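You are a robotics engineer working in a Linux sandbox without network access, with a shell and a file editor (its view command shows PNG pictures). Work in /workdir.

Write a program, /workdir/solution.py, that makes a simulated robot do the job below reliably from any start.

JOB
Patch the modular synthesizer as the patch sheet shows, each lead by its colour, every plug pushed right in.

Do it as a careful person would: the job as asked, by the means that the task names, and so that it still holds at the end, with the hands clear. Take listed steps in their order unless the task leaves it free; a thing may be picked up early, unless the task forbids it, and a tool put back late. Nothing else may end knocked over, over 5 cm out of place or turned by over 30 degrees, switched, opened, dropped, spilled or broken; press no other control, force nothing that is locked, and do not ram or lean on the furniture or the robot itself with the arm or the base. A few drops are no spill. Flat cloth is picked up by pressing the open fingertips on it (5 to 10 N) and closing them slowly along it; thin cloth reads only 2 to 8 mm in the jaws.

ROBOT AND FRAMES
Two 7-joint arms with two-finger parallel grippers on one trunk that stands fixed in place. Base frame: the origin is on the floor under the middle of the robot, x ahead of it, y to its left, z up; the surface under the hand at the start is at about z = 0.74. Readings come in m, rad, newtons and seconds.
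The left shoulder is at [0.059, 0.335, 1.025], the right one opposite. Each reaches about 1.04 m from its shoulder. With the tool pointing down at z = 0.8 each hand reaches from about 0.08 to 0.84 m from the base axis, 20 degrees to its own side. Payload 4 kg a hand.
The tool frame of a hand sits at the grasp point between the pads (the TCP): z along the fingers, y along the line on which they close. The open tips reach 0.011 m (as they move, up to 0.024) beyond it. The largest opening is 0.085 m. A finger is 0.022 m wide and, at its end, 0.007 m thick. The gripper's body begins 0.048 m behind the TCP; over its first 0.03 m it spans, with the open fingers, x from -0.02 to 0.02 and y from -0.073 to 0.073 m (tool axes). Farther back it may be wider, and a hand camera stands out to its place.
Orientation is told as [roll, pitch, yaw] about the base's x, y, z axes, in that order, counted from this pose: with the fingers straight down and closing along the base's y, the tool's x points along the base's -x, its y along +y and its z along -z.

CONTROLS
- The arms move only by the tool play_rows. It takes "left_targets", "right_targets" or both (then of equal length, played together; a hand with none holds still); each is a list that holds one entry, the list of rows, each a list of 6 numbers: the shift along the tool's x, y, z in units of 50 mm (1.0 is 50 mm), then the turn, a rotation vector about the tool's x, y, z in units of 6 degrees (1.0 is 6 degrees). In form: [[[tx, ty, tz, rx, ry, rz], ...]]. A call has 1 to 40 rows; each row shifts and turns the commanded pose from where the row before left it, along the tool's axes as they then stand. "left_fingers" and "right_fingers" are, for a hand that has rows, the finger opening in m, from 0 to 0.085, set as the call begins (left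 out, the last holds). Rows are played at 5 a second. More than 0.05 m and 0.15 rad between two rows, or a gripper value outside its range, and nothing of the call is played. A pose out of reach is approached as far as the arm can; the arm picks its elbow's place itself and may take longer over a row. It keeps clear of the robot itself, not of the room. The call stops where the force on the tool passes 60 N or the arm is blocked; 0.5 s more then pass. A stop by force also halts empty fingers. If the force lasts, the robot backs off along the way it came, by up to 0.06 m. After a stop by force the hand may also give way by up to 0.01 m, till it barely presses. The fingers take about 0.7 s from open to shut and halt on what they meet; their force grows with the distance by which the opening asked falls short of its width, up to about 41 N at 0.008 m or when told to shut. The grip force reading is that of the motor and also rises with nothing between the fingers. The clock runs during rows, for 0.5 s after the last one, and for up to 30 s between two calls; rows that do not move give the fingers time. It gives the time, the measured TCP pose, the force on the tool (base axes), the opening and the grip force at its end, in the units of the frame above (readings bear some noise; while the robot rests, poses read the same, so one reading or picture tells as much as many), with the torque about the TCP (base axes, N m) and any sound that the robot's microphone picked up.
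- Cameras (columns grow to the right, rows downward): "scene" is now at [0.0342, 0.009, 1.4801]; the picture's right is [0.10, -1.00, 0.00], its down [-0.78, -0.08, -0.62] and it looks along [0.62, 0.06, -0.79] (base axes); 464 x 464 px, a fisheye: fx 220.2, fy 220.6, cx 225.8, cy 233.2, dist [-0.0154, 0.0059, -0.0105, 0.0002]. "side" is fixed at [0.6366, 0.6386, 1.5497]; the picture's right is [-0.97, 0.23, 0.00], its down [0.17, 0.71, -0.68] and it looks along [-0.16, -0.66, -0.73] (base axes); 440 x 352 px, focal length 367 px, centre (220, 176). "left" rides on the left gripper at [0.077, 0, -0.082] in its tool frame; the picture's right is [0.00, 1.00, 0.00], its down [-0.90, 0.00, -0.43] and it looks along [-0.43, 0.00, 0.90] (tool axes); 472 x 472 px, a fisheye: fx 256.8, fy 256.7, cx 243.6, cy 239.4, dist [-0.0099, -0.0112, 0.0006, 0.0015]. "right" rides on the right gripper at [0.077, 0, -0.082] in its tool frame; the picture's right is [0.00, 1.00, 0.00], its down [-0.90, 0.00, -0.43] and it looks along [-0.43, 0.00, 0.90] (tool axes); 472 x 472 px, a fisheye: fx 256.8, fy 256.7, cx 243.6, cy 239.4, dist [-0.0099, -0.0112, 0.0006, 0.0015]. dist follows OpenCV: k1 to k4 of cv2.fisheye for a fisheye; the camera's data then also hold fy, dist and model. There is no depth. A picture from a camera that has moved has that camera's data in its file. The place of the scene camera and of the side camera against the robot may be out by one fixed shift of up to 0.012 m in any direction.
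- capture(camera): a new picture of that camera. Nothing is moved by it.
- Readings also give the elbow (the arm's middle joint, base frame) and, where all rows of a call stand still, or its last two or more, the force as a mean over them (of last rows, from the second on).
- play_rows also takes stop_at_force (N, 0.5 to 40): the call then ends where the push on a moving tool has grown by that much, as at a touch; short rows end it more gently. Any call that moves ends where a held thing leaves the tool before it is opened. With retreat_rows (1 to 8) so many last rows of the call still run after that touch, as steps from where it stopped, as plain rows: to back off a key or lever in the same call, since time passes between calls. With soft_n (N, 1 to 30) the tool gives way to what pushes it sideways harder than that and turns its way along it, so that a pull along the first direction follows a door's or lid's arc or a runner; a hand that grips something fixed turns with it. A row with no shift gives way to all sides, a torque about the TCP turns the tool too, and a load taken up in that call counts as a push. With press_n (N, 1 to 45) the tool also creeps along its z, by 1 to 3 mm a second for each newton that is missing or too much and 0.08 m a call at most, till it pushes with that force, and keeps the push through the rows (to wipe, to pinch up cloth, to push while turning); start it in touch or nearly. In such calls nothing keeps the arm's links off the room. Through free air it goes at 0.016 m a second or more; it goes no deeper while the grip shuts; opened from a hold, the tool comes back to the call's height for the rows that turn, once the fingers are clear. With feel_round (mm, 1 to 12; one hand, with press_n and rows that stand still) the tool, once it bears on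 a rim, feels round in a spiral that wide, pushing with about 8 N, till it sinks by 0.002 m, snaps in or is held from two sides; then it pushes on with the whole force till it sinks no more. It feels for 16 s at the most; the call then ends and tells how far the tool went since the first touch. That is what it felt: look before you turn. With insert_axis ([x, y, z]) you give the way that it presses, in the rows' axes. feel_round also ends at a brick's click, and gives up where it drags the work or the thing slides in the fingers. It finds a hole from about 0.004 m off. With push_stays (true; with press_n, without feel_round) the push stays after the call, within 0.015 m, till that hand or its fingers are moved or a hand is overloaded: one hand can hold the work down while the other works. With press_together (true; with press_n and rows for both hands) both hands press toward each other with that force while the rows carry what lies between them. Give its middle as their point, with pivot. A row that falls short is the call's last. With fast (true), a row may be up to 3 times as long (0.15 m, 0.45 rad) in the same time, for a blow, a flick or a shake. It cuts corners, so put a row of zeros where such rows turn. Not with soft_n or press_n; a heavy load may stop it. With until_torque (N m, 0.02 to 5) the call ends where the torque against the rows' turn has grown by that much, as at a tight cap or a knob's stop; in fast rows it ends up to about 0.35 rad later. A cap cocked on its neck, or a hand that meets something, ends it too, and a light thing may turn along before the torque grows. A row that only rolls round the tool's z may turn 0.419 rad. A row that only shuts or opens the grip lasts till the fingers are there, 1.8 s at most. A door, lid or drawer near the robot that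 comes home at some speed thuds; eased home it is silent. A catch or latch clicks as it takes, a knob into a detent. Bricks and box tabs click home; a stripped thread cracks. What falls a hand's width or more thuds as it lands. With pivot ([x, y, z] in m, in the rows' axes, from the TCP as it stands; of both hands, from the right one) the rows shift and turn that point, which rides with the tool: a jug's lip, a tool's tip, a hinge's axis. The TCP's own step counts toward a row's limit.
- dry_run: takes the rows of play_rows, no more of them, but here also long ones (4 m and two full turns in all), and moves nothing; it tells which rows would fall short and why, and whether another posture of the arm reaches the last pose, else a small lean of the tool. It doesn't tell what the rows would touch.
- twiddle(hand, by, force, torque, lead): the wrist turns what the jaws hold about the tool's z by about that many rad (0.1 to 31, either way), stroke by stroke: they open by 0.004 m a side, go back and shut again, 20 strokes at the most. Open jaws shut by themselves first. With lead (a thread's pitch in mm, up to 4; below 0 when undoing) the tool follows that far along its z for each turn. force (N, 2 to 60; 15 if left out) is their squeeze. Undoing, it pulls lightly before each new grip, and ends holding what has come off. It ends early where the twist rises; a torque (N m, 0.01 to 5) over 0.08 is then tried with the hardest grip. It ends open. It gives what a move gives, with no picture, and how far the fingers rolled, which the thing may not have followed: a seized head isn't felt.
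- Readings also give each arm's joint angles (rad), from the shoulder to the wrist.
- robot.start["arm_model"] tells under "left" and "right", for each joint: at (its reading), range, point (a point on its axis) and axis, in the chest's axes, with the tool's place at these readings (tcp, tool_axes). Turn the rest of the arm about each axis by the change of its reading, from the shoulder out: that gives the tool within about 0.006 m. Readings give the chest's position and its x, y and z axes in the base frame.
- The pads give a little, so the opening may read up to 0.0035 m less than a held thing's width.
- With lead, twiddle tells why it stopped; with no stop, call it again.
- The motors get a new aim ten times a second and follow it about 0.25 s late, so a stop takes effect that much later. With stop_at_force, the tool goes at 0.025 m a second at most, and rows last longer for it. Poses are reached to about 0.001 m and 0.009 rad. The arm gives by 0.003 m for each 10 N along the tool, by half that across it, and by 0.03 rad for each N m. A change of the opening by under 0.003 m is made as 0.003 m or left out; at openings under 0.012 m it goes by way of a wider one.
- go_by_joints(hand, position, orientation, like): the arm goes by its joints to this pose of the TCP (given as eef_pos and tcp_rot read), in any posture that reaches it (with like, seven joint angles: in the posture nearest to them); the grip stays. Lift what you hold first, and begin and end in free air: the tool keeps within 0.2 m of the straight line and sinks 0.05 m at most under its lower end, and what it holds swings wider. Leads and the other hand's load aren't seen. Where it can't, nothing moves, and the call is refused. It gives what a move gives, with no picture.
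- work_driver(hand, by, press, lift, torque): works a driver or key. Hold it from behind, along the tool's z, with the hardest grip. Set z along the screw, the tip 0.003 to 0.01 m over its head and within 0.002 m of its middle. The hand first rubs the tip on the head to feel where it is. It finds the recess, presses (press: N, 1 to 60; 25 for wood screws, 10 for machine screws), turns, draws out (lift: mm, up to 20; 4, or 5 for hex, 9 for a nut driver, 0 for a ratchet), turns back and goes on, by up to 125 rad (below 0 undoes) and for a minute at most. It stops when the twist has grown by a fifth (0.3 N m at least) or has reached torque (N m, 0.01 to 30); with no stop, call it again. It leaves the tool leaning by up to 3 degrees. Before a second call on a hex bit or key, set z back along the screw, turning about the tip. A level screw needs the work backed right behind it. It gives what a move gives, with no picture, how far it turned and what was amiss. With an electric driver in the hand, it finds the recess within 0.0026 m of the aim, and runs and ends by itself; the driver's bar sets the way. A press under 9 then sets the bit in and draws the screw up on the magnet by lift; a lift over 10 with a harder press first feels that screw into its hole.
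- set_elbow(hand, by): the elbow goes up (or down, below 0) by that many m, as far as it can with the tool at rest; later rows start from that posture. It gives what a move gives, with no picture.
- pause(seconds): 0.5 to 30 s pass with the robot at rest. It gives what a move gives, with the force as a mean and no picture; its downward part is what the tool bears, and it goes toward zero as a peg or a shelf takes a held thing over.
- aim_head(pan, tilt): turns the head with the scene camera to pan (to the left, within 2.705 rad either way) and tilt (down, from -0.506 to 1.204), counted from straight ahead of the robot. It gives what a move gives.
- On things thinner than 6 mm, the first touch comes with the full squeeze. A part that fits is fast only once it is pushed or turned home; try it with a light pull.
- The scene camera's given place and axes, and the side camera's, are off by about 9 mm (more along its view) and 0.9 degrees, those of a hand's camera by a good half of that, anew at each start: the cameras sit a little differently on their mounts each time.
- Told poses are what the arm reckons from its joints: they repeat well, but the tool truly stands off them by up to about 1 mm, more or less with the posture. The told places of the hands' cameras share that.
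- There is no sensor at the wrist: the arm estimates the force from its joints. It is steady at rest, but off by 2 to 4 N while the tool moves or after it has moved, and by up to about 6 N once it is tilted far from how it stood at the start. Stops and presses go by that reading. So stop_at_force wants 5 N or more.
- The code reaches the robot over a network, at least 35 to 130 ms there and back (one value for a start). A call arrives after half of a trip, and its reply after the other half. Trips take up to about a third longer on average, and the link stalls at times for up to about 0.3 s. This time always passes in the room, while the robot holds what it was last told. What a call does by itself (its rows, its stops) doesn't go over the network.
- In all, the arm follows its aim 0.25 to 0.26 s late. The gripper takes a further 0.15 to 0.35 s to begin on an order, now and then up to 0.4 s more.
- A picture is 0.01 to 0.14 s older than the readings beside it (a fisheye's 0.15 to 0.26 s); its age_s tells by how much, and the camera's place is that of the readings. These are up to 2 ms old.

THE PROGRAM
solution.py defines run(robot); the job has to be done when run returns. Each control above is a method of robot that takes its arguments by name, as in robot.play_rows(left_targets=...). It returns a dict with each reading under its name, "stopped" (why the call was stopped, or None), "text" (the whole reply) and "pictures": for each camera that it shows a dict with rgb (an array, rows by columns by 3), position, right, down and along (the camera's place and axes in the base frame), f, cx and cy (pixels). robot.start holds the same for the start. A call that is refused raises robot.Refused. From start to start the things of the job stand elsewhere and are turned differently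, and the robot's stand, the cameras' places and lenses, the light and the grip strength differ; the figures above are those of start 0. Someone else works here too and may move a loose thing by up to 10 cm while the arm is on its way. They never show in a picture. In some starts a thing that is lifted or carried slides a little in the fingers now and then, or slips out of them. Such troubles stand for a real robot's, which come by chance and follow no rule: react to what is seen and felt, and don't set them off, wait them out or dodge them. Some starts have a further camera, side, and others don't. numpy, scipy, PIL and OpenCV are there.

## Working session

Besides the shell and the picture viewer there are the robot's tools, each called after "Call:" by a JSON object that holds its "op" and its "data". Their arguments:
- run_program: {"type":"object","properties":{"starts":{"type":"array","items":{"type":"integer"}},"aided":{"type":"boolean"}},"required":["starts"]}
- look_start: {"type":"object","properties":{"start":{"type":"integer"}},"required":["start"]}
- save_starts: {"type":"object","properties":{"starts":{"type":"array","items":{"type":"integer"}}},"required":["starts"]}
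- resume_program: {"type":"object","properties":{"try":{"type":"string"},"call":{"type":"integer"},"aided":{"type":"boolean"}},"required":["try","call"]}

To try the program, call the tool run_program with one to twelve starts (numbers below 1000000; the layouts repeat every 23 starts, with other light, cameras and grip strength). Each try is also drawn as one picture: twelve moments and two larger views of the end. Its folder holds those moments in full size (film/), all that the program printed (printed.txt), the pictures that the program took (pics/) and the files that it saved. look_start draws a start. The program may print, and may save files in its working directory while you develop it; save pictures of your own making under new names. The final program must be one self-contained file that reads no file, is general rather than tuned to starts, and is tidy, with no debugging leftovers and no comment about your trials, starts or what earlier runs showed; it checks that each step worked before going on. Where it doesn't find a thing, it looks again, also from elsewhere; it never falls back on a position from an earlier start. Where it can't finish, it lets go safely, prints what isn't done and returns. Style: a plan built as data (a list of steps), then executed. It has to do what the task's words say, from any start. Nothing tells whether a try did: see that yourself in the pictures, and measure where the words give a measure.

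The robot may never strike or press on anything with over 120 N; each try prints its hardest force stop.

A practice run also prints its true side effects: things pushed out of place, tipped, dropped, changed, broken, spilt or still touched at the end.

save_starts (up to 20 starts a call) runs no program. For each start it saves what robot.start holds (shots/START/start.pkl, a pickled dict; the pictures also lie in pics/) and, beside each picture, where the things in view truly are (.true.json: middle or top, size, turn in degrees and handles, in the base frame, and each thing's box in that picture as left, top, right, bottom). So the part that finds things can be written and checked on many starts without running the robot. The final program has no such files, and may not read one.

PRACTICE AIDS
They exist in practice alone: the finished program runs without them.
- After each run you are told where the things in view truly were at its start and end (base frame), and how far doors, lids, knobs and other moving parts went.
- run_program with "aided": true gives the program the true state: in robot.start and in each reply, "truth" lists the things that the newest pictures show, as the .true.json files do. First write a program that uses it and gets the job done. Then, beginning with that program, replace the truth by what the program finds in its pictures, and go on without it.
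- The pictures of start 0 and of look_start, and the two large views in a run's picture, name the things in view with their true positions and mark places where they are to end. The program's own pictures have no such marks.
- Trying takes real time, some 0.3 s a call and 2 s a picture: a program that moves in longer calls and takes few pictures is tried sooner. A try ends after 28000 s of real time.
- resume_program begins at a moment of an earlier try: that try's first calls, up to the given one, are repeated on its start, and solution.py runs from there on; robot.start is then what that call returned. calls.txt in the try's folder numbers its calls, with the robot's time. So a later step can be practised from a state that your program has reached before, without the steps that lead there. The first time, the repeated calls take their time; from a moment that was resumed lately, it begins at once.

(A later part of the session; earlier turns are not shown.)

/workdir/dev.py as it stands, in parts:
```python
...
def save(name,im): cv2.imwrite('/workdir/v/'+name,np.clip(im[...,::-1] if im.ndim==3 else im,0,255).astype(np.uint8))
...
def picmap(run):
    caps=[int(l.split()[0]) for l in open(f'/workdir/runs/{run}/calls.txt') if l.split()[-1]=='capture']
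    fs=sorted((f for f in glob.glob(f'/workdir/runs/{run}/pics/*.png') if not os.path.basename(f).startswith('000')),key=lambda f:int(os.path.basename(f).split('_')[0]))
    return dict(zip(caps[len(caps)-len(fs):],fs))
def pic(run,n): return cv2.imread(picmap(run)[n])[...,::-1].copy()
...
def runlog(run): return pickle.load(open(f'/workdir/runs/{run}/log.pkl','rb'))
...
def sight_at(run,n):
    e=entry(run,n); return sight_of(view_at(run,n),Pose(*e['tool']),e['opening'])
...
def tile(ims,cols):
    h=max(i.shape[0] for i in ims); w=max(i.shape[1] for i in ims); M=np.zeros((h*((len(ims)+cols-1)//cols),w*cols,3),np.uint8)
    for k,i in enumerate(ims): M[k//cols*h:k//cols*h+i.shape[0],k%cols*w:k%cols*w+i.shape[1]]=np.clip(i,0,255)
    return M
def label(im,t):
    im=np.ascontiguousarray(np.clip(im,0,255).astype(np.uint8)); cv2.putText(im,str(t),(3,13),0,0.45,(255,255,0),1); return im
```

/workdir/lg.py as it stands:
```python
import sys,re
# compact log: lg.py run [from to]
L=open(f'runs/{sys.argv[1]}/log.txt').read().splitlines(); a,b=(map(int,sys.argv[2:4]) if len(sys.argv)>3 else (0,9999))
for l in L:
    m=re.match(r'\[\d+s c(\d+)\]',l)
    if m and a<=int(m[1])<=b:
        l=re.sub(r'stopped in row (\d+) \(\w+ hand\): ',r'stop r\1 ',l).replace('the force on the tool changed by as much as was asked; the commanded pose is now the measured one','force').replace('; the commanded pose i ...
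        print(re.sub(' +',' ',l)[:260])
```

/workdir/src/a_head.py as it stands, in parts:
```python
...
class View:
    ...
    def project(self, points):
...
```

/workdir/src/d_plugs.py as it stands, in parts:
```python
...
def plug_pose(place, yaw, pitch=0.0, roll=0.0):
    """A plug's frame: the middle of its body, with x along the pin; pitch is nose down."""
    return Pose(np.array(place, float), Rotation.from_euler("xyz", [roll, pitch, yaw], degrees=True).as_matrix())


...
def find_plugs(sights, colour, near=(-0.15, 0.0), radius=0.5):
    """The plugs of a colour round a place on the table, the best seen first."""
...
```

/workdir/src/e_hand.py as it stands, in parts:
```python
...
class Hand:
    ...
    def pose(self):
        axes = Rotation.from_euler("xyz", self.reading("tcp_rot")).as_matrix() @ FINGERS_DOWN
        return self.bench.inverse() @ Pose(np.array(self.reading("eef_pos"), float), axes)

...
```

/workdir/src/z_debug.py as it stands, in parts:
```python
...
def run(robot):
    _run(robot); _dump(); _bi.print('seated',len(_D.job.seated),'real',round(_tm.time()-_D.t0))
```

```bash
cd /workdir && for s in 0 1 3 4 5 21; do echo "=== $s"; grep -E '>>|plan|way ' runs/020_start$s/log.txt | cut -c1-130; done
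```

```text
=== 0
[43s c16] plan ['red', 'white', 'blue', 'green', 'yellow', 'orange', None]
[63s c28] way red jack 0 y 0.21 direct [-0.1358  0.0237] cost 0.0
[96s c49] >> the fingers closed to 16.7 mm, not on the red plug alone
[120s c64] >> the fingers closed to 16.7 mm, not on the red plug alone
[145s c79] >> the fingers closed to 0.0 mm, not on the red plug alone
[157s c86] way red jack 2 y 0.15 lift [-0.085  0.26 ] cost 2.0
[239s c132] way white jack 12 y -0.15 direct [-0.0458  0.05  ] cost 0.1
[331s c196] way blue jack 4 y 0.09 direct [-0.0359 -0.1057] cost 0.8
[350s c211] >> the blue plug lies where the left hand cannot grip it
[368s c220] >> the blue plug lies where the left hand cannot grip it
[384s c229] >> the blue plug lies where the left hand cannot grip it
[403s c236] way blue jack 6 y 0.03 lift [-0.085 -0.05 ] cost 2.5
[456s c265] >> the fingers closed to 0.0 mm, not on the blue plug alone
[511s c302] way green jack 7 y 0.0 lift [-0.085 -0.08 ] cost 4.5
[571s c329] >> the fingers met something beside the green plug
[581s c338] >> the green plug lies where the left hand cannot grip it
[610s c351] >> the fingers met something beside the green plug
[621s c358] way green jack 7 y 0.0 lift [-0.085 -0.08 ] cost 3.5
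[684s c387] >> the fingers met something beside the green plug
[694s c396] >> the green plug lies where the left hand cannot grip it
[709s c405] >> the green plug lies where the left hand cannot grip it
[727s c412] way green jack 7 y 0.0 lift [-0.085 -0.08 ] cost 3.5
[789s c442] >> the fingers closed to 0.0 mm, not on the green plug alone
[810s c455] way yellow jack 1 y 0.18 direct [-0.1589  0.3195] cost 1.2
[844s c474] >> the fingers closed to 17.2 mm, not on the yellow plug alone
[872s c489] >> the fingers closed to 16.7 mm, not on the yellow plug alone
[957s c538] way orange jack 11 y -0.12 direct [-0.0043 -0.32  ] cost 2.3
[1021s c581] >> the fingers closed to 0.0 mm, not on the orange plug alone
=== 1
[44s c16] plan ['white', 'orange', 'green', 'red', 'blue', 'yellow', None]
[64s c28] way white jack 12 y -0.15 direct [-0.1011 -0.0456] cost 0.3
[92s c49] >> the fingers closed to 16.8 mm, not on the white plug alone
[133s c75] >> the fingers closed to 16.8 mm, not on the white plug alone
[188s c110] way orange jack 11 y -0.12 lift [-0.085 -0.01 ] cost 2.0
[222s c127] >> the orange plug is not where it was expected
[302s c171] >> the left hand did not get where it was sent
[305s c173] >> the left hand did not get where it was sent
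[325s c188] way green jack 7 y 0.0 direct [-0.0787  0.2   ] cost 0.0
[407s c243] >> the green plug does not go into its jack
[469s c283] >> the fingers closed to 0.0 mm, not on the red plug alone
[513s c308] way red jack 0 y 0.21 lift [-0.085  0.1  ] cost 2.7
[548s c326] >> the red plug does not go into its jack
[568s c341] way red jack 2 y 0.15 lift [-0.085  0.07 ] cost 2.5
[677s c404] way blue jack 6 y 0.03 lift [-0.085  0.11 ] cost 4.6
[727s c430] >> the fingers closed to 16.8 mm, not on the blue plug alone
[747s c445] >> the fingers closed to 16.8 mm, not on the blue plug alone
[768s c460] >> the fingers closed to 16.8 mm, not on the blue plug alone
[780s c467] way blue jack 6 y 0.03 lift [-0.085  0.11 ] cost 4.5
[828s c491] >> the fingers closed to 16.4 mm, not on the blue plug alone
[849s c506] >> the fingers closed to 16.4 mm, not on the blue plug alone
[870s c521] >> the fingers closed to 16.4 mm, not on the blue plug alone
[884s c528] way blue jack 6 y 0.03 lift [-0.085  0.11 ] cost 4.5
[889s c530] >> the left hand did not get where it was sent
[916s c548] way blue jack 6 y 0.03 direct [-0.1064  0.0993] cost 3.9
[951s c569] >> the left hand did not get where it was sent
[973s c584] way yellow jack 1 y 0.18 lift [-0.085  0.29 ] cost 3.0
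[1050s c627] >> the white plug is not in jack 13
=== 3
[44s c16] plan ['red', 'blue', 'white', 'green', 'yellow', 'orange', None]
[63s c28] way red jack 0 y 0.21 direct [-0.0982  0.0115] cost 0.0
[96s c48] >> the fingers closed to 16.3 mm, not on the red plug alone
[152s c84] way blue jack 6 y 0.03 direct [-0.1337 -0.17  ] cost 0.3
[182s c104] >> the fingers closed to 16.6 mm, not on the blue plug alone
[235s c139] way white jack 12 y -0.15 direct [-0.0719 -0.0322] cost 0.0
[264s c160] >> the fingers closed to 16.6 mm, not on the white plug alone
[285s c175] >> the fingers closed to 16.6 mm, not on the white plug alone
[306s c190] >> the fingers closed to 16.6 mm, not on the white plug alone
[318s c197] way white jack 13 y -0.18 lift [-0.085 -0.07 ] cost 2.0
[364s c222] >> the fingers closed to 16.3 mm, not on the white plug alone
[385s c237] >> the fingers closed to 16.3 mm, not on the white plug alone
[406s c252] >> the fingers closed to 15.9 mm, not on the white plug alone
[418s c259] way white jack 13 y -0.18 lift [-0.085 -0.07 ] cost 2.0
[465s c284] >> the fingers closed to 16.3 mm, not on the white plug alone
[485s c297] way green jack 7 y 0.0 lift [-0.085 -0.08 ] cost 4.5
[579s c345] way yellow jack 1 y 0.18 direct [-0.0804  0.2918] cost 2.1
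[691s c417] way orange jack 11 y -0.12 direct [-0.0021 -0.32  ] cost 2.2
[739s c445] >> the right hand did not get where it was sent
=== 4
[44s c16] plan ['red', 'blue', 'green', 'yellow', 'orange', 'white', None]
[62s c28] way red jack 0 y 0.21 direct [-0.0977  0.0289] cost 0.0
[123s c67] way blue jack 6 y 0.03 direct [-0.1376 -0.1108] cost 0.0
[188s c109] way green jack 7 y 0.0 lift [-0.085 -0.11 ] cost 4.0
[245s c138] >> the green plug does not go into its jack
[275s c156] way green jack 10 y -0.09 lift [-0.085 -0.2  ] cost 2.0
[316s c178] >> the green plug is not where it was expected
[380s c217] >> the green plug does not go into its jack
[441s c254] way yellow jack 1 y 0.18 lift [-0.085  0.29 ] cost 3.0
[533s c298] >> the yellow plug does not go into its jack
[550s c310] >> the yellow plug lies where the right hand cannot grip it
[564s c319] >> the yellow plug lies where the right hand cannot grip it
[580s c326] way yellow jack 8 y -0.03 lift [-0.085 -0.17 ] cost 5.0
[613s c338] >> the right hand did not get where it was sent
[655s c363] >> the right hand did not get where it was sent
[675s c376] way orange jack 11 y -0.12 direct [-0.0826 -0.32  ] cost 0.1
[713s c397] >> the fingers closed to 16.7 mm, not on the orange plug alone
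[743s c412] >> the fingers closed to 16.7 mm, not on the orange plug alone
[793s c442] >> the white plug is not where it was expected
[808s c455] >> the white plug is not where it was expected
[837s c474] >> the fingers closed to 0.0 mm, not on the white plug alone
[853s c487] >> the white plug is not where it was expected
[877s c504] >> the fingers met something beside the white plug
[892s c517] >> the white plug is not where it was expected
[908s c530] >> the white plug is not where it was expected
[923s c543] >> the white plug is not where it was expected
[939s c556] >> the white plug is not where it was expected
[954s c569] >> the white plug is not where it was expected
=== 5
[44s c16] plan ['red', 'blue', 'white', 'green', 'yellow', 'orange', None]
[62s c28] way red jack 0 y 0.21 direct [-0.086   0.0138] cost 0.0
[124s c68] way blue jack 6 y 0.03 direct [-0.1492 -0.17  ] cost 0.2
[155s c89] >> the fingers closed to 16.6 mm, not on the blue plug alone
[177s c104] >> the fingers closed to 16.3 mm, not on the blue plug alone
[226s c138] way white jack 12 y -0.15 direct [-0.0917 -0.0357] cost 0.0
[253s c157] >> the fingers closed to 16.6 mm, not on the white plug alone
[274s c172] >> the fingers closed to 16.6 mm, not on the white plug alone
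[295s c187] >> the fingers closed to 16.6 mm, not on the white plug alone
[307s c194] way white jack 13 y -0.18 lift [-0.085 -0.07 ] cost 2.0
[350s c217] >> the fingers closed to 16.6 mm, not on the white plug alone
[371s c232] >> the fingers closed to 16.3 mm, not on the white plug alone
[392s c247] >> the fingers closed to 16.3 mm, not on the white plug alone
[404s c254] way white jack 13 y -0.18 lift [-0.085 -0.07 ] cost 2.0
[450s c279] >> the fingers closed to 16.6 mm, not on the white plug alone
[470s c292] way green jack 7 y 0.0 lift [-0.085 -0.08 ] cost 4.5
[503s c310] >> the green plug is not where it was expected
[606s c381] >> the green plug does not go into its jack
[669s c418] >> the green plug does not go into its jack
[688s c428] way green jack 7 y 0.0 lift [-0.085 -0.08 ] cost 3.5
[720s c446] >> the green plug is not where it was expected
[785s c484] way yellow jack 1 y 0.18 direct [-0.0929  0.3386] cost 1.0
[833s c515] >> the fingers closed to 16.6 mm, not on the yellow plug alone
[860s c530] >> the fingers closed to 16.6 mm, not on the yellow plug alone
[918s c564] way orange jack 11 y -0.12 direct [-0.1125 -0.32  ] cost 2.0
=== 21
[42s c16] plan ['red', 'blue', 'white', 'green', 'yellow', 'orange', None]
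[61s c28] way red jack 0 y 0.21 direct [-0.0973  0.0268] cost 0.0
[125s c68] way blue jack 6 y 0.03 direct [-0.1651 -0.17  ] cost 0.2
[157s c89] >> the fingers closed to 16.8 mm, not on the blue plug alone
[217s c127] way white jack 13 y -0.18 direct [-0.057  -0.0474] cost 0.0
[244s c146] >> the fingers closed to 16.8 mm, not on the white plug alone
[300s c181] way green jack 7 y 0.0 lift [-0.085 -0.08 ] cost 3.9
[338s c201] >> the green plug is not where it was expected
[379s c216] >> the fingers closed to 0.0 mm, not on the green plug alone
[468s c269] >> the left hand did not get where it was sent
[492s c284] way yellow jack 1 y 0.18 direct [-0.0813  0.3329] cost 1.0
[527s c305] >> the fingers closed to 16.8 mm, not on the yellow plug alone
[554s c320] >> the fingers closed to 16.8 mm, not on the yellow plug alone
[617s c356] way orange jack 11 y -0.12 direct [ 0.03 -0.32] cost 2.4
[690s c410] >> the orange plug does not go into its jack
[739s c436] way orange jack 11 y -0.12 lift [-0.085 -0.26 ] cost 4.0
[788s c459] >> the orange plug does not go into its jack
[833s c485] way orange jack 11 y -0.12 direct [-0.0329 -0.3104] cost 4.0
[869s c509] >> the left hand did not get where it was sent
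[880s c516] way orange jack 11 y -0.12 lift [-0.085 -0.26 ] cost 6.0
[912s c529] >> the left hand did not get where it was sent
[924s c540] >> the orange plug lies where the left hand cannot grip it
[943s c551] >> the orange plug lies where the left hand cannot grip it
[962s c558] way orange jack 11 y -0.12 lift [-0.085 -0.23 ] cost 6.5
[1078s c624] >> the orange plug does not go into its jack
[1109s c644] >> the orange plug lies where the left hand cannot grip it
[1138s c661] >> the orange plug lies where the left hand cannot grip it
```

View /workdir/runs/020_start3/film.png

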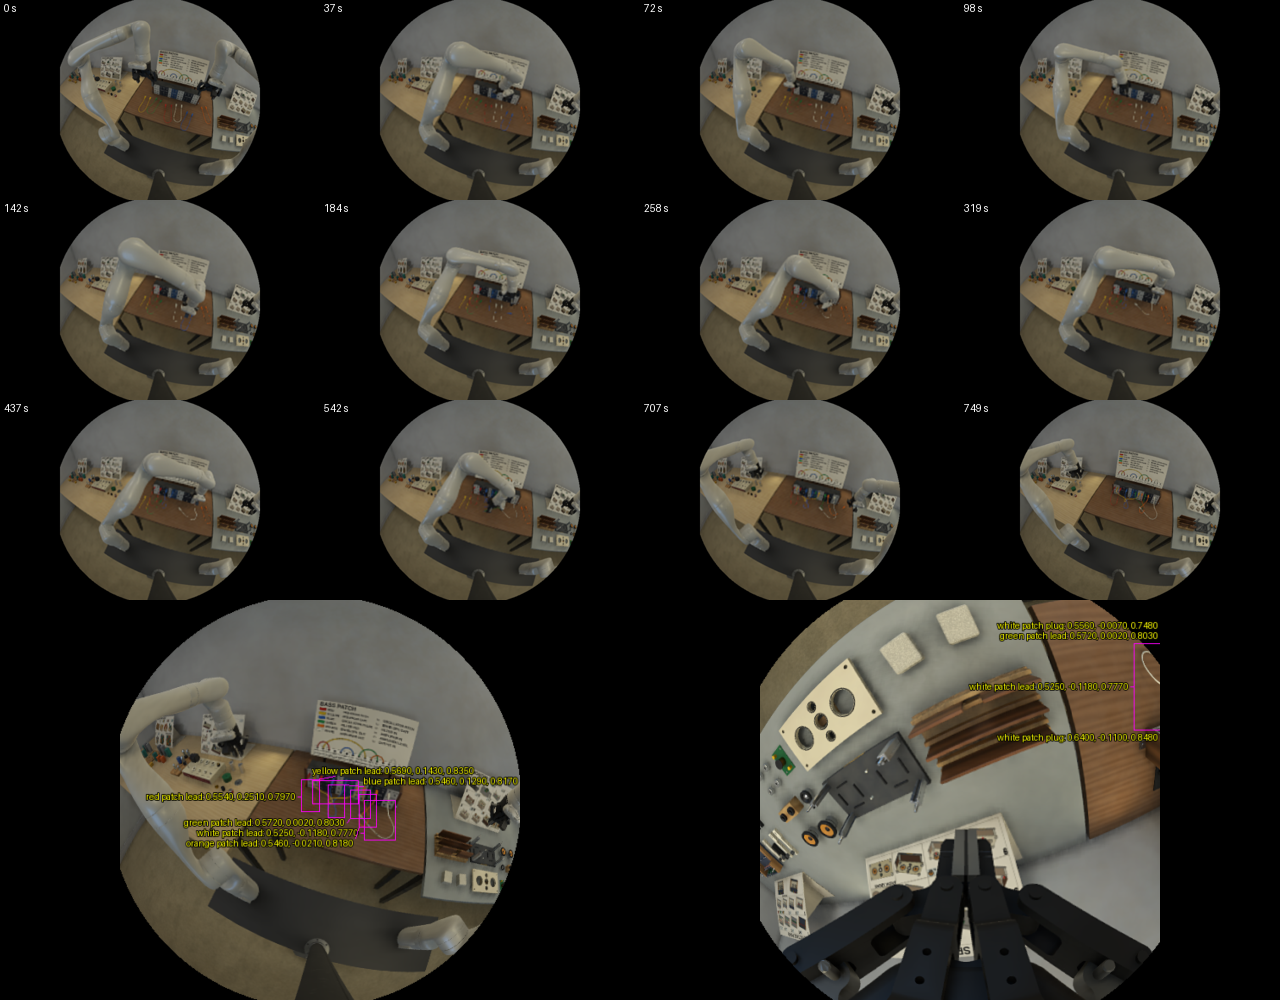

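```bash
cd /workdir && python lg.py 020_start3 28 225 | cut -c1-230; cat > t11.py <<'E'
exec(open('dev.py').read())
def crops(run,n,colour=None,half=45,scale=3):
    e=max((e for e in runlog(run) if e['kind']=='find' and max(e['ns'])<=n and len(e['ns'])==3),key=lambda e:max(e['ns']))
    sights=[sight_at(run,k) for k in e['ns']]
    pl=find_plugs(sights,e['colour'],*e['args']); out=[]
    c=min(pl,key=lambda p:np.linalg.norm(p.pose.p-e['args'][0])).pose if pl else plug_pose(e['args'][0],0)
    for s,k in zip(sights,e['ns']):
        u,v=s.view.project(c.p); M=np.float32([[scale,0,-scale*(u-half)],[0,scale,-scale*(v-half)]])
        im=cv2.warpAffine(s.view.rgb,M,(2*half*scale,2*half*scale),flags=cv2.INTER_CUBIC)
        out.append(label(im*1.5,f"{run[4:]} {k} r{Rotation.from_matrix(c.R).as_euler('xyz',True)[0]:.0f} z{1000*c.p[2]:.1f}"))
    return out
if __name__=='__main__':
    ims=[]
    for a in sys.argv[1:]:
        r,n=a.split(':'); ims+=crops(r,int(n),half=35)
    save('c.png',tile(ims,6))
E
python t11.py 020_start3:48 020_start3:104 020_start3:160 020_start3:222 020_start1:430 020_start0:474
```

```text
[63s c28] way red jack 0 y 0.21 direct [-0.0982 0.0115] cost 0.0
[66s c30] share red 1.0 TRUE (-49.1,210.0,141.0) y0 t0 | (-92.3,22.0,8.0) y-61 t0
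[72s c34] play press {'heard': 'snap'} (-15.3,210.3,107.9) y0.4 p-0.0 [-16 0 5] TRUE (-14.1,210.1,108.0) y0 t0
[81s c42] find red [38, 40, 42] (-87.7,25.2,7.9) y-65.7 p-1.5 ov 0.85 TRUE (-14.1,210.1,108.0) y0 t0 | (-87.2,25.1,8.0) y-64 t0
[81s c42] settled (-87.7,25.2,6.0) y-65.7 p0.0 crowded
[81s c42] pick left red lean 16.0 cost 0.7 q [ 0.3 0.7 -0.5 1.5 -2.6 -0.9 -1. ]
[96s c48] >> the fingers closed to 16.3 mm, not on the red plug alone
[100s c51] find red [51] (-89.1,23.8,6.0) y-65.7 p-0.0 ov 0.85 | (-26.1,195.0,6.0) y-6.9 p-0.0 ov 0.58 TRUE (-14.1,210.1,108.0) y0 t0 | (-87.2,25.1,8.0) y-64 t0
[106s c57] find red [53, 55, 57] (-88.5,25.2,9.2) y-64.8 p0.1 ov 0.85 TRUE (-14.1,210.1,108.0) y0 t0 | (-87.2,25.1,8.0) y-64 t0
[106s c57] settled (-88.5,25.2,6.0) y-64.8 p0.0 crowded
[106s c57] pick left red lean 16.0 cost 2.1 q [ 0.2 0.7 -0.6 1.5 -2.5 -1. -1. ]
[119s c62] gripped 0.0129 tool err [-0.2 0.1 0.5]
[124s c65] share red 1.0 TRUE (-14.1,210.1,108.0) y0 t0 | (-49.0,150.0,141.0) y0 t0
[132s c70] play press {'heard': 'snap'} (-14.3,149.7,108.0) y-0.0 p0.1 [-17 0 5] TRUE (-14.1,210.1,108.0) y0 t0 | (-14.0,150.0,108.0) y1 t0
[140s c78] find blue [74, 76, 78] (-123.3,-149.5,7.5) y-10.6 p-3.0 ov 0.82 | (-133.3,-202.7,7.7) y-10.9 p-3.2 ov 0.82 TRUE (-123.0,-149.8,6.0) y-11 t0 | (-131.8,-202.8,6.0) y-11 t0
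[140s c78] settled (-123.3,-149.5,6.0) y-10.6 p0.0 
[140s c78] pick left blue lean 22.0 cost 0.0 q [ 0.6 0.9 -0.5 1.1 -2.5 -1.2 -1.2]
[149s c83] gripped 0.0118 tool err [1. 0.4 0.1]
[152s c84] way blue jack 6 y 0.03 direct [-0.1337 -0.17 ] cost 0.3
[154s c86] share blue 1.0 TRUE (-49.6,30.0,140.0) y0 t0 | (-127.8,-187.8,8.0) y-80 t0
[161s c90] play press {'heard': 'snap'} (-13.6,30.5,108.1) y-0.2 p0.2 [-16 4 4] TRUE (-13.6,30.1,108.0) y0 t0
[170s c98] find blue [94, 96, 98] (-123.8,-184.0,8.5) y-81.4 p2.6 ov 0.82 TRUE (-13.6,30.1,108.0) y0 t0 | (-122.8,-182.8,8.0) y-82 t0
[170s c98] settled (-123.8,-184.0,8.5) y-81.4 p2.6 crowded
[170s c98] pick left blue lean 16.0 cost 1.1 q [ 0.7 0.9 -0.6 1. -2.5 -1.2 -1.2]
[182s c104] >> the fingers closed to 16.6 mm, not on the blue plug alone
[187s c107] find blue [107] (-124.2,-185.3,6.0) y-82.4 p-0.0 ov 0.83 TRUE (-13.6,30.1,108.0) y0 t0 | (-123.8,-182.8,8.0) y-82 t0
[192s c113] find blue [109, 111, 113] (-123.4,-183.7,6.8) y-81.7 p1.1 ov 0.83 TRUE (-13.6,30.1,108.0) y0 t0 | (-123.8,-182.8,8.0) y-82 t0
[192s c113] settled (-123.4,-183.7,6.0) y-81.7 p0.0 
[192s c113] pick left blue lean 16.0 cost 3.2 q [ 0.7 1. -0.6 0.9 -2.4 -1.3 -1.2]
[202s c118] gripped 0.0129 tool err [0.1 0.1 1.5]
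[207s c121] share blue 1.0 TRUE (-13.6,30.1,108.0) y0 t0 | (-47.8,90.1,141.0) y-2 t0
[214s c125] play press {'heard': 'snap'} (-15.6,91.0,108.6) y0.1 p0.4 [-17 4 5] TRUE (-13.6,30.1,108.0) y0 t0 | (-13.8,91.2,108.0) y-3 t0
[222s c133] find white [129, 131, 133] (-66.2,-85.4,9.0) y6.3 p-4.4 ov 0.83 | (-72.2,-31.5,8.8) y6.8 p-5.0 ov 0.78 TRUE (-71.4,-31.4,6.0) y7 t0 | (-65.2,-85.4,6.0) y7 t0
[222s c133] settled (-66.2,-85.4,6.0) y6.3 p-0.0 
[222s c133] pick left white lean 22.0 cost 0.0 q [ 0.5 0.9 -0.6 1.1 -2.4 -1.2 -1.1]
[232s c138] gripped 0.0118 tool err [ 0.3 -0.2 -0.3]
[235s c139] way white jack 12 y -0.15 direct [-0.0719 -0.0322] cost 0.0
[236s c141] share white 1.0 TRUE (-69.9,-31.6,8.0) y36 t0 | (-49.0,-150.0,140.0) y0 t0
[244s c146] play press {'heard': 'snap'} (-14.1,-149.9,107.5) y0.1 p-0.1 [-17 6 5] TRUE (-13.0,-149.9,108.0) y0 t0
[252s c154] find white [150, 152, 154] (-69.1,-33.2,8.8) y40.4 p-1.5 ov 0.82 TRUE (-68.8,-32.7,8.0) y39 t0 | (-13.0,-149.9,108.0) y0 t0
[252s c154] settled (-69.1,-33.2,6.0) y40.4 p-0.0 
[252s c154] pick left white lean 22.0 cost 0.3 q [ 0.1 0.7 -0.6 1.5 -2.5 -0.9 -1. ]
[264s c160] >> the fingers closed to 16.6 mm, not on the white plug alone
[268s c163] find white [163] (-67.9,-31.2,6.0) y42.0 p-0.0 ov 0.83 | (-121.4,-445.0,6.0) y-7.1 p-0.0 ov 0.69 | (-137.9,-447.1,6.0) y162.3 p0.0 ov 0.65 TRUE (-67.7,-32.8,8.0) y42 t0 | (-13.0,-149.9,108.0) y0 t0
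[274s c169] find white [165, 167, 169] (-69.4,-32.7,10.3) y42.6 p-0.4 ov 0.86 TRUE (-67.7,-32.8,8.0) y42 t0 | (-13.0,-149.9,108.0) y0 t0
[274s c169] settled (-69.4,-32.7,10.3) y42.6 p-0.4 
[274s c169] pick left white lean 16.0 cost 0.9 q [ 0.1 0.7 -0.6 1.5 -2.5 -0.9 -1. ]
[285s c175] >> the fingers closed to 16.6 mm, not on the white plug alone
[289s c178] find white [178] (-66.0,-31.1,6.0) y41.7 p-0.0 ov 0.81 | (-124.3,-447.5,6.0) y-16.6 p-0.0 ov 0.71 | (-139.2,-446.7,6.0) y163.4 p0.0 ov 0.65 TRUE (-68.7,-31.8,8.0) y42 t0 | (-13.0,-149.9,108.0) y0 t0
[294s c184] find white [180, 182, 184] (-68.9,-32.5,9.1) y42.9 p-0.0 ov 0.87 TRUE (-68.7,-31.8,8.0) y42 t0 | (-13.0,-149.9,108.0) y0 t0
[294s c184] settled (-68.9,-32.5,6.0) y42.9 p-0.0 
[294s c184] pick left white lean 22.0 cost 1.5 q [ 0.1 0.7 -0.6 1.5 -2.5 -0.9 -0.9]
[306s c190] >> the fingers closed to 16.6 mm, not on the white plug alone
[308s c191] pick left white lean 22.0 cost 0.0 q [ 0.7 0.8 -0.3 1.3 -2.5 -1.2 -1.9]
[316s c196] gripped 0.0118 tool err [ 0.7 -0.2 0.6]
[318s c197] play {'heard': 'pop'} (-49.9,-150.7,107.6) y-0.2 p-0.3 [-1 0 0] TRUE (-49.0,-151.0,107.0) y0 t-1
[318s c197] way white jack 13 y -0.18 lift [-0.085 -0.07 ] cost 2.0
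[336s c203] share white 1.0 TRUE (-104.5,-74.0,6.0) y46 t0 | (-49.9,-181.0,139.0) y0 t-1
[344s c208] play press {'heard': 'snap'} (-13.8,-179.9,108.8) y0.3 p0.3 [-17 5 5] TRUE (-12.9,-179.9,108.0) y0 t0
[352s c216] find white [212, 214, 216] (-98.7,-78.3,9.4) y50.4 p-0.1 ov 0.87 TRUE (-98.3,-78.1,8.0) y50 t0 | (-12.9,-179.9,108.0) y0 t0
[352s c216] settled (-98.7,-78.3,6.0) y50.4 p-0.0 
[352s c216] pick left white lean 22.0 cost 0.4 q [ 0.2 0.7 -0.6 1.5 -2.5 -1. -1. ]
[364s c222] >> the fingers closed to 16.3 mm, not on the white plug alone
[368s c225] find white [225] (-97.8,-77.5,6.0) y50.9 p-0.0 ov 0.81 | (-121.1,-446.0,6.0) y-7.7 p-0.0 ov 0.71 | (-136.7,-447.6,6.0) y163.5 p0.0 ov 0.66 TRUE (-97.3,-78.1,8.0) y50 t0 | (-12.9,-179.9,108.0) y0 t0
```

View /workdir/v/c.png

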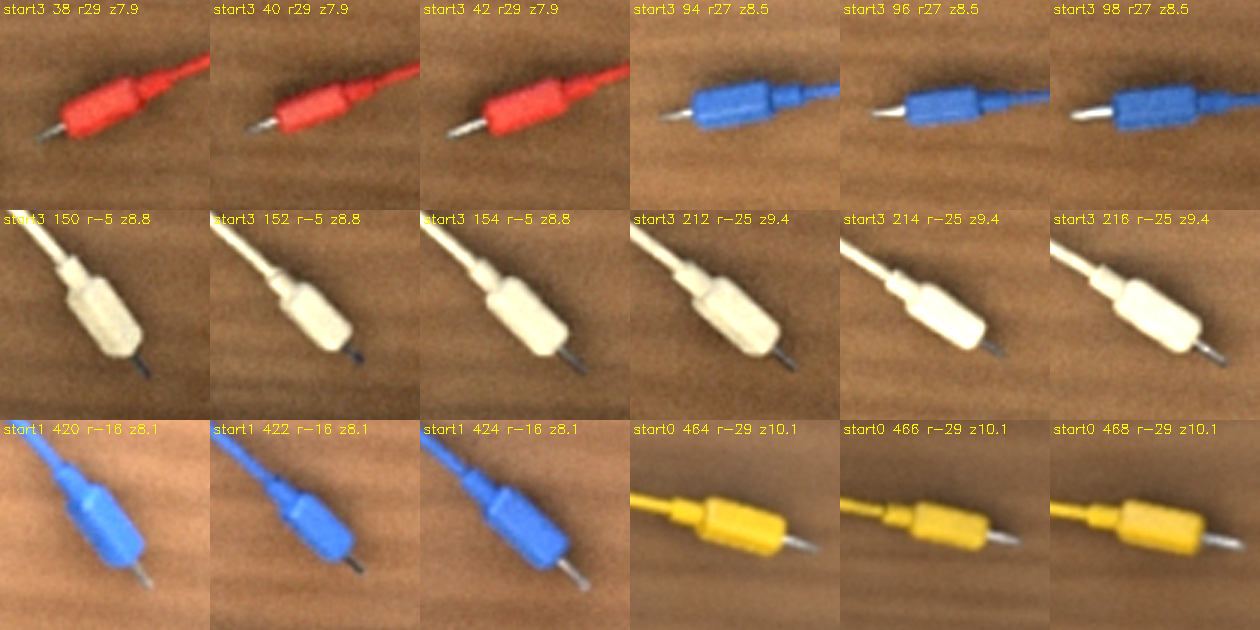

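```bash
cd /workdir && cat > sv.py <<'E'
exec(open('dev.py').read())
ims=[]
for a in sys.argv[1:]:
    r,ns=a.split(':')
    for n in ns.split(','):
        n=max(k for k in picmap(r) if k<=int(n))
        im=pic(r,n).astype(np.float32)[:400]; im=255*(im/255)**0.8
        ims.append(label(im,f'{r} {n}'))
save('s.png',tile(ims,3))
E
python lg.py 020_start0 186 445 | grep -v -E 'gripped 0.01|settled|share .* 1.0' | cut -c1-210; python sv.py 020_start0:211,264,326,338,386,441
```

```text
[316s c190] find blue [186, 188, 190] (-46.2,-77.9,8.4) y33.4 p4.3 ov 0.85 | (-34.7,-118.0,6.3) y8.6 p-2.2 ov 0.84 TRUE (-44.6,-74.0,7.0) y-57 t6 | (-30.0,-116.1,6.0) y-157 t0
[316s c190] pick left blue lean 28.0 cost 2.2 q [ 0.3 0.9 -0.7 1. -2.4 -1.2 -0.9]
[331s c196] way blue jack 4 y 0.09 direct [-0.0359 -0.1057] cost 0.8
[339s c201] play press (-20.6,90.1,108.8) y0.0 p-0.1 [-18 5 3] TRUE (-17.4,87.4,107.0) y81 t-2
[340s c202] play press (-20.2,89.9,107.5) y0.2 p-4.2 [-23 5 8] TRUE (-16.9,87.4,106.0) y94 t-4
[342s c203] play press {'heard': 'snap'} (-15.8,90.0,110.3) y0.0 p5.0 [-21 4 4] TRUE (-11.8,92.4,109.0) y-95 t3
[350s c211] find blue [207, 209, 211] (-15.3,-98.4,6.4) y-38.7 p-2.8 ov 0.82 TRUE (-13.2,92.1,108.0) y-62 t1 | (-15.3,-98.6,6.0) y-37 t0
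[350s c211] >> the blue plug lies where the left hand cannot grip it
[362s c214] find blue [214] (-14.0,-99.8,6.0) y-36.3 p0.0 ov 0.85 | (0.7,58.0,6.0) y65.5 p-0.0 ov 0.63 TRUE (-13.2,92.1,108.0) y-62 t1 | (-15.3,-98.6,6.0) y-37 t0
[368s c220] find blue [216, 218, 220] (-14.8,-98.3,5.8) y-39.6 p-4.5 ov 0.81 TRUE (-13.2,92.1,108.0) y-62 t1 | (-15.3,-98.6,6.0) y-37 t0
[368s c220] >> the blue plug lies where the left hand cannot grip it
[379s c223] find blue [223] (-13.4,-99.7,6.0) y-36.5 p0.0 ov 0.84 | (0.3,53.9,6.0) y66.3 p-0.0 ov 0.66 TRUE (-13.2,92.1,108.0) y-62 t1 | (-15.3,-98.6,6.0) y-37 t0
[384s c229] find blue [225, 227, 229] (-14.3,-98.6,5.4) y-39.3 p-5.0 ov 0.82 TRUE (-13.2,92.1,108.0) y-62 t1 | (-15.3,-98.6,6.0) y-37 t0
[384s c229] >> the blue plug lies where the left hand cannot grip it
[393s c230] pick left blue lean 22.0 cost 0.0 q [ 0.6 1.1 -0.6 0.6 -2.4 -1.4 -0.9]
[403s c236] play {'heard': 'pop'} (-49.6,89.6,107.7) y0.1 p-0.2 [-2 0 -3] TRUE (-45.1,91.5,107.0) y-141 t0
[403s c236] way blue jack 6 y 0.03 lift [-0.085 -0.05 ] cost 2.5
[427s c245] play press {'heard': 'snap'} (-14.8,30.0,109.0) y-0.2 p-0.3 [-12 3 1] TRUE (-9.7,30.5,108.0) y-165 t0
[434s c253] find blue [249, 251, 253] (-86.6,-185.6,10.6) y-64.5 p3.5 ov 0.76 TRUE (-9.7,30.2,108.0) y-172 t0 | (-83.2,-187.8,9.0) y-151 t16
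[443s c259] find blue [255, 257, 259] (-84.3,-186.9,7.2) y-64.7 p7.9 ov 0.83 TRUE (-9.7,30.2,108.0) y-172 t0 | (-83.2,-187.8,9.0) y-151 t16
[443s c259] pick left blue lean 28.0 cost 2.3 q [ 0.7 1.1 -0.6 0.6 -2.4 -1.4 -1.1]
[456s c265] >> the fingers closed to 0.0 mm, not on the blue plug alone
[460s c268] find blue [268] (-71.3,-190.6,6.0) y-84.5 p-0.0 ov 0.79 TRUE (-9.6,30.0,108.0) y-177 t0 | (-70.9,-193.8,6.0) y-174 t2
[465s c274] find blue [270, 272, 274] (-71.4,-192.1,3.3) y-84.6 p0.5 ov 0.86 TRUE (-9.6,30.0,108.0) y-177 t0 | (-70.9,-193.8,6.0) y-174 t2
[465s c274] pick left blue lean 28.0 cost 4.9 q [ 0.7 1.1 -0.7 0.6 -2.4 -1.4 -1. ]
[488s c287] play press (-23.2,89.9,107.7) y0.0 p-0.0 [-16 3 2] TRUE (-9.6,29.6,108.0) y173 t0 | (-15.8,87.4,108.0) y97 t-1
[490s c288] play press {'heard': 'snap'} (-18.8,89.8,106.2) y-0.2 p-4.7 [-24 5 6] TRUE (-9.7,29.5,108.0) y172 t0 | (-11.7,87.4,107.0) y98 t-4
[498s c296] find green [292, 294, 296] (-66.9,132.9,7.9) y3.7 p-4.9 ov 0.84 | (-72.8,185.1,8.3) y6.6 p-4.2 ov 0.62 TRUE (-72.4,185.7,6.0) y7 t0 | (-66.5,132.8,6.0) y4 t0
[498s c296] pick left green lean 22.0 cost 0.0 q [-0.2 0.8 -0.8 1.5 -2.4 -1. -0.8]
[511s c302] way green jack 7 y 0.0 lift [-0.085 -0.08 ] cost 4.5
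[536s c311] play press {'heard': 'snap'} (-15.4,-0.1,107.8) y0.0 p-0.1 [-16 4 2] TRUE (-14.7,-0.1,108.0) y-0 t0
[544s c319] find green [315, 317, 319] (-35.7,30.8,11.5) y-7.0 p-9.4 ov 0.62 TRUE (-33.6,33.0,8.0) y-2 t0 | (-14.7,-0.1,108.0) y-0 t0
[556s c325] find green [321, 323, 325] (-33.1,32.8,6.9) y-2.6 p-2.2 ov 0.77 TRUE (-33.6,33.0,8.0) y-2 t0 | (-14.7,-0.1,108.0) y-0 t0
[556s c325] pick left green lean 28.0 cost 1.1 q [ 0.1 0.9 -0.8 1.2 -2.4 -1.1 -0.9]
[571s c329] play row 5 (left hand): F (-37.6,34.4,17.1) y-2.6 p-0.3 [-4 0 3] TRUE (-14.7,-0.1,108.0) y-0 t0
[571s c329] >> the fingers met something beside the green plug
[575s c332] find green [332] (-24.6,38.6,6.0) y25.7 p-0.0 ov 0.85 TRUE (-26.4,37.9,8.0) y24 t0 | (-14.7,-0.1,108.0) y-0 t0
[581s c338] find green [334, 336, 338] (-24.9,37.3,6.7) y24.7 p-1.1 ov 0.78 TRUE (-26.4,37.9,8.0) y24 t0 | (-14.7,-0.1,108.0) y-0 t0
[581s c338] >> the green plug lies where the left hand cannot grip it
[590s c341] find green [341] (-25.2,37.8,6.0) y26.1 p-0.0 ov 0.85 TRUE (-26.4,37.9,8.0) y24 t0 | (-14.7,-0.1,108.0) y-0 t0
[596s c347] find green [343, 345, 347] (-25.4,38.0,8.0) y24.8 p-2.6 ov 0.79 TRUE (-26.4,37.9,8.0) y24 t0 | (-14.7,-0.1,108.0) y-0 t0
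[596s c347] pick left green lean 34.0 cost 3.3 q [ 0.1 0.8 -0.7 1.2 -2.4 -1.1 -0.8]
[610s c351] play row 5 (left hand): F (-27.2,36.0,17.7) y4.9 p-0.6 [-4 1 5] TRUE (-14.7,-0.1,108.0) y-0 t0
[610s c351] >> the fingers met something beside the green plug
[612s c352] pick left green lean 22.0 cost 0.0 q [ 0.6 0.6 -0.1 1.8 -2.1 -0.6 -1.6]
[621s c358] play {'heard': 'pop'} (-50.3,0.6,108.0) y0.0 p-0.2 [-2 1 -2] TRUE (-50.7,0.9,108.0) y-0 t0
[621s c358] way green jack 7 y 0.0 lift [-0.085 -0.08 ] cost 3.5
[647s c369] play press {'heard': 'snap'} (-14.1,-0.0,107.9) y0.2 p-0.3 [-14 5 3] TRUE (-14.7,-0.1,108.0) y-0 t0
[654s c377] find green [373, 375, 377] (-30.9,-0.2,10.8) y-4.8 p-11.6 ov 0.59 TRUE (-28.7,1.0,8.0) y-2 t0 | (-14.7,-0.1,108.0) y-0 t0
[668s c383] find green [379, 381, 383] (-29.3,0.7,7.4) y-0.1 p-6.3 ov 0.72 TRUE (-28.7,1.0,8.0) y-2 t0 | (-14.7,-0.1,108.0) y-0 t0
[668s c383] pick left green lean 22.0 cost 0.6 q [ 0.2 0.9 -0.7 1.2 -2.4 -1.1 -0.9]
[684s c387] play row 5 (left hand): F (-29.6,0.6,17.1) y-0.3 p-7.1 [-5 0 5] TRUE (-14.7,-0.1,108.0) y-0 t0
[684s c387] >> the fingers met something beside the green plug
[688s c390] find green [390] (-18.1,45.2,6.0) y41.6 p0.0 ov 0.88 | (-2.4,-39.1,6.0) y39.8 p-0.0 ov 0.59 TRUE (-20.0,45.3,6.0) y41 t0 | (-14.7,-0.1,108.0) y-0 t0
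[694s c396] find green [392, 394, 396] (-19.4,44.6,7.7) y40.9 p-3.6 ov 0.70 TRUE (-20.0,45.3,6.0) y41 t0 | (-14.7,-0.1,108.0) y-0 t0
[694s c396] >> the green plug lies where the left hand cannot grip it
[703s c399] find green [399] (-18.0,45.3,6.0) y42.8 p0.0 ov 0.89 | (-2.4,-38.2,6.0) y40.5 p-0.0 ov 0.58 TRUE (-20.0,45.3,6.0) y41 t0 | (-14.7,-0.1,108.0) y-0 t0
[709s c405] find green [401, 403, 405] (-20.2,44.8,8.7) y40.9 p-2.7 ov 0.68 TRUE (-20.0,45.3,6.0) y41 t0 | (-14.7,-0.1,108.0) y-0 t0
[709s c405] >> the green plug lies where the left hand cannot grip it
[717s c406] pick left green lean 22.0 cost 0.0 q [ 0.1 0.8 -0.6 1.3 -2.5 -1. -0.8]
[727s c412] play {'heard': 'pop'} (-49.6,0.1,108.2) y0.1 p-0.0 [-1 1 0] TRUE (-50.7,-0.1,108.0) y-0 t0
[727s c412] way green jack 7 y 0.0 lift [-0.085 -0.08 ] cost 3.5
[752s c422] play press {'heard': 'snap'} (-14.5,-0.0,108.3) y-0.1 p-0.3 [-16 4 2] TRUE (-14.7,-0.1,108.0) y-0 t0
[760s c430] find green [426, 428, 430] (-38.9,28.5,8.8) y30.3 p-7.1 ov 0.74 TRUE (-38.3,28.7,8.0) y29 t0 | (-14.7,-0.1,108.0) y-0 t0
[772s c436] find green [432, 434, 436] (-39.5,28.6,10.5) y30.2 p-0.9 ov 0.79 TRUE (-38.3,28.7,8.0) y29 t0 | (-14.7,-0.1,108.0) y-0 t0
[772s c436] pick left green lean 28.0 cost 1.4 q [ 0.1 0.8 -0.6 1.2 -2.5 -1.1 -0.8]
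[789s c442] >> the fingers closed to 0.0 mm, not on the green plug alone
```

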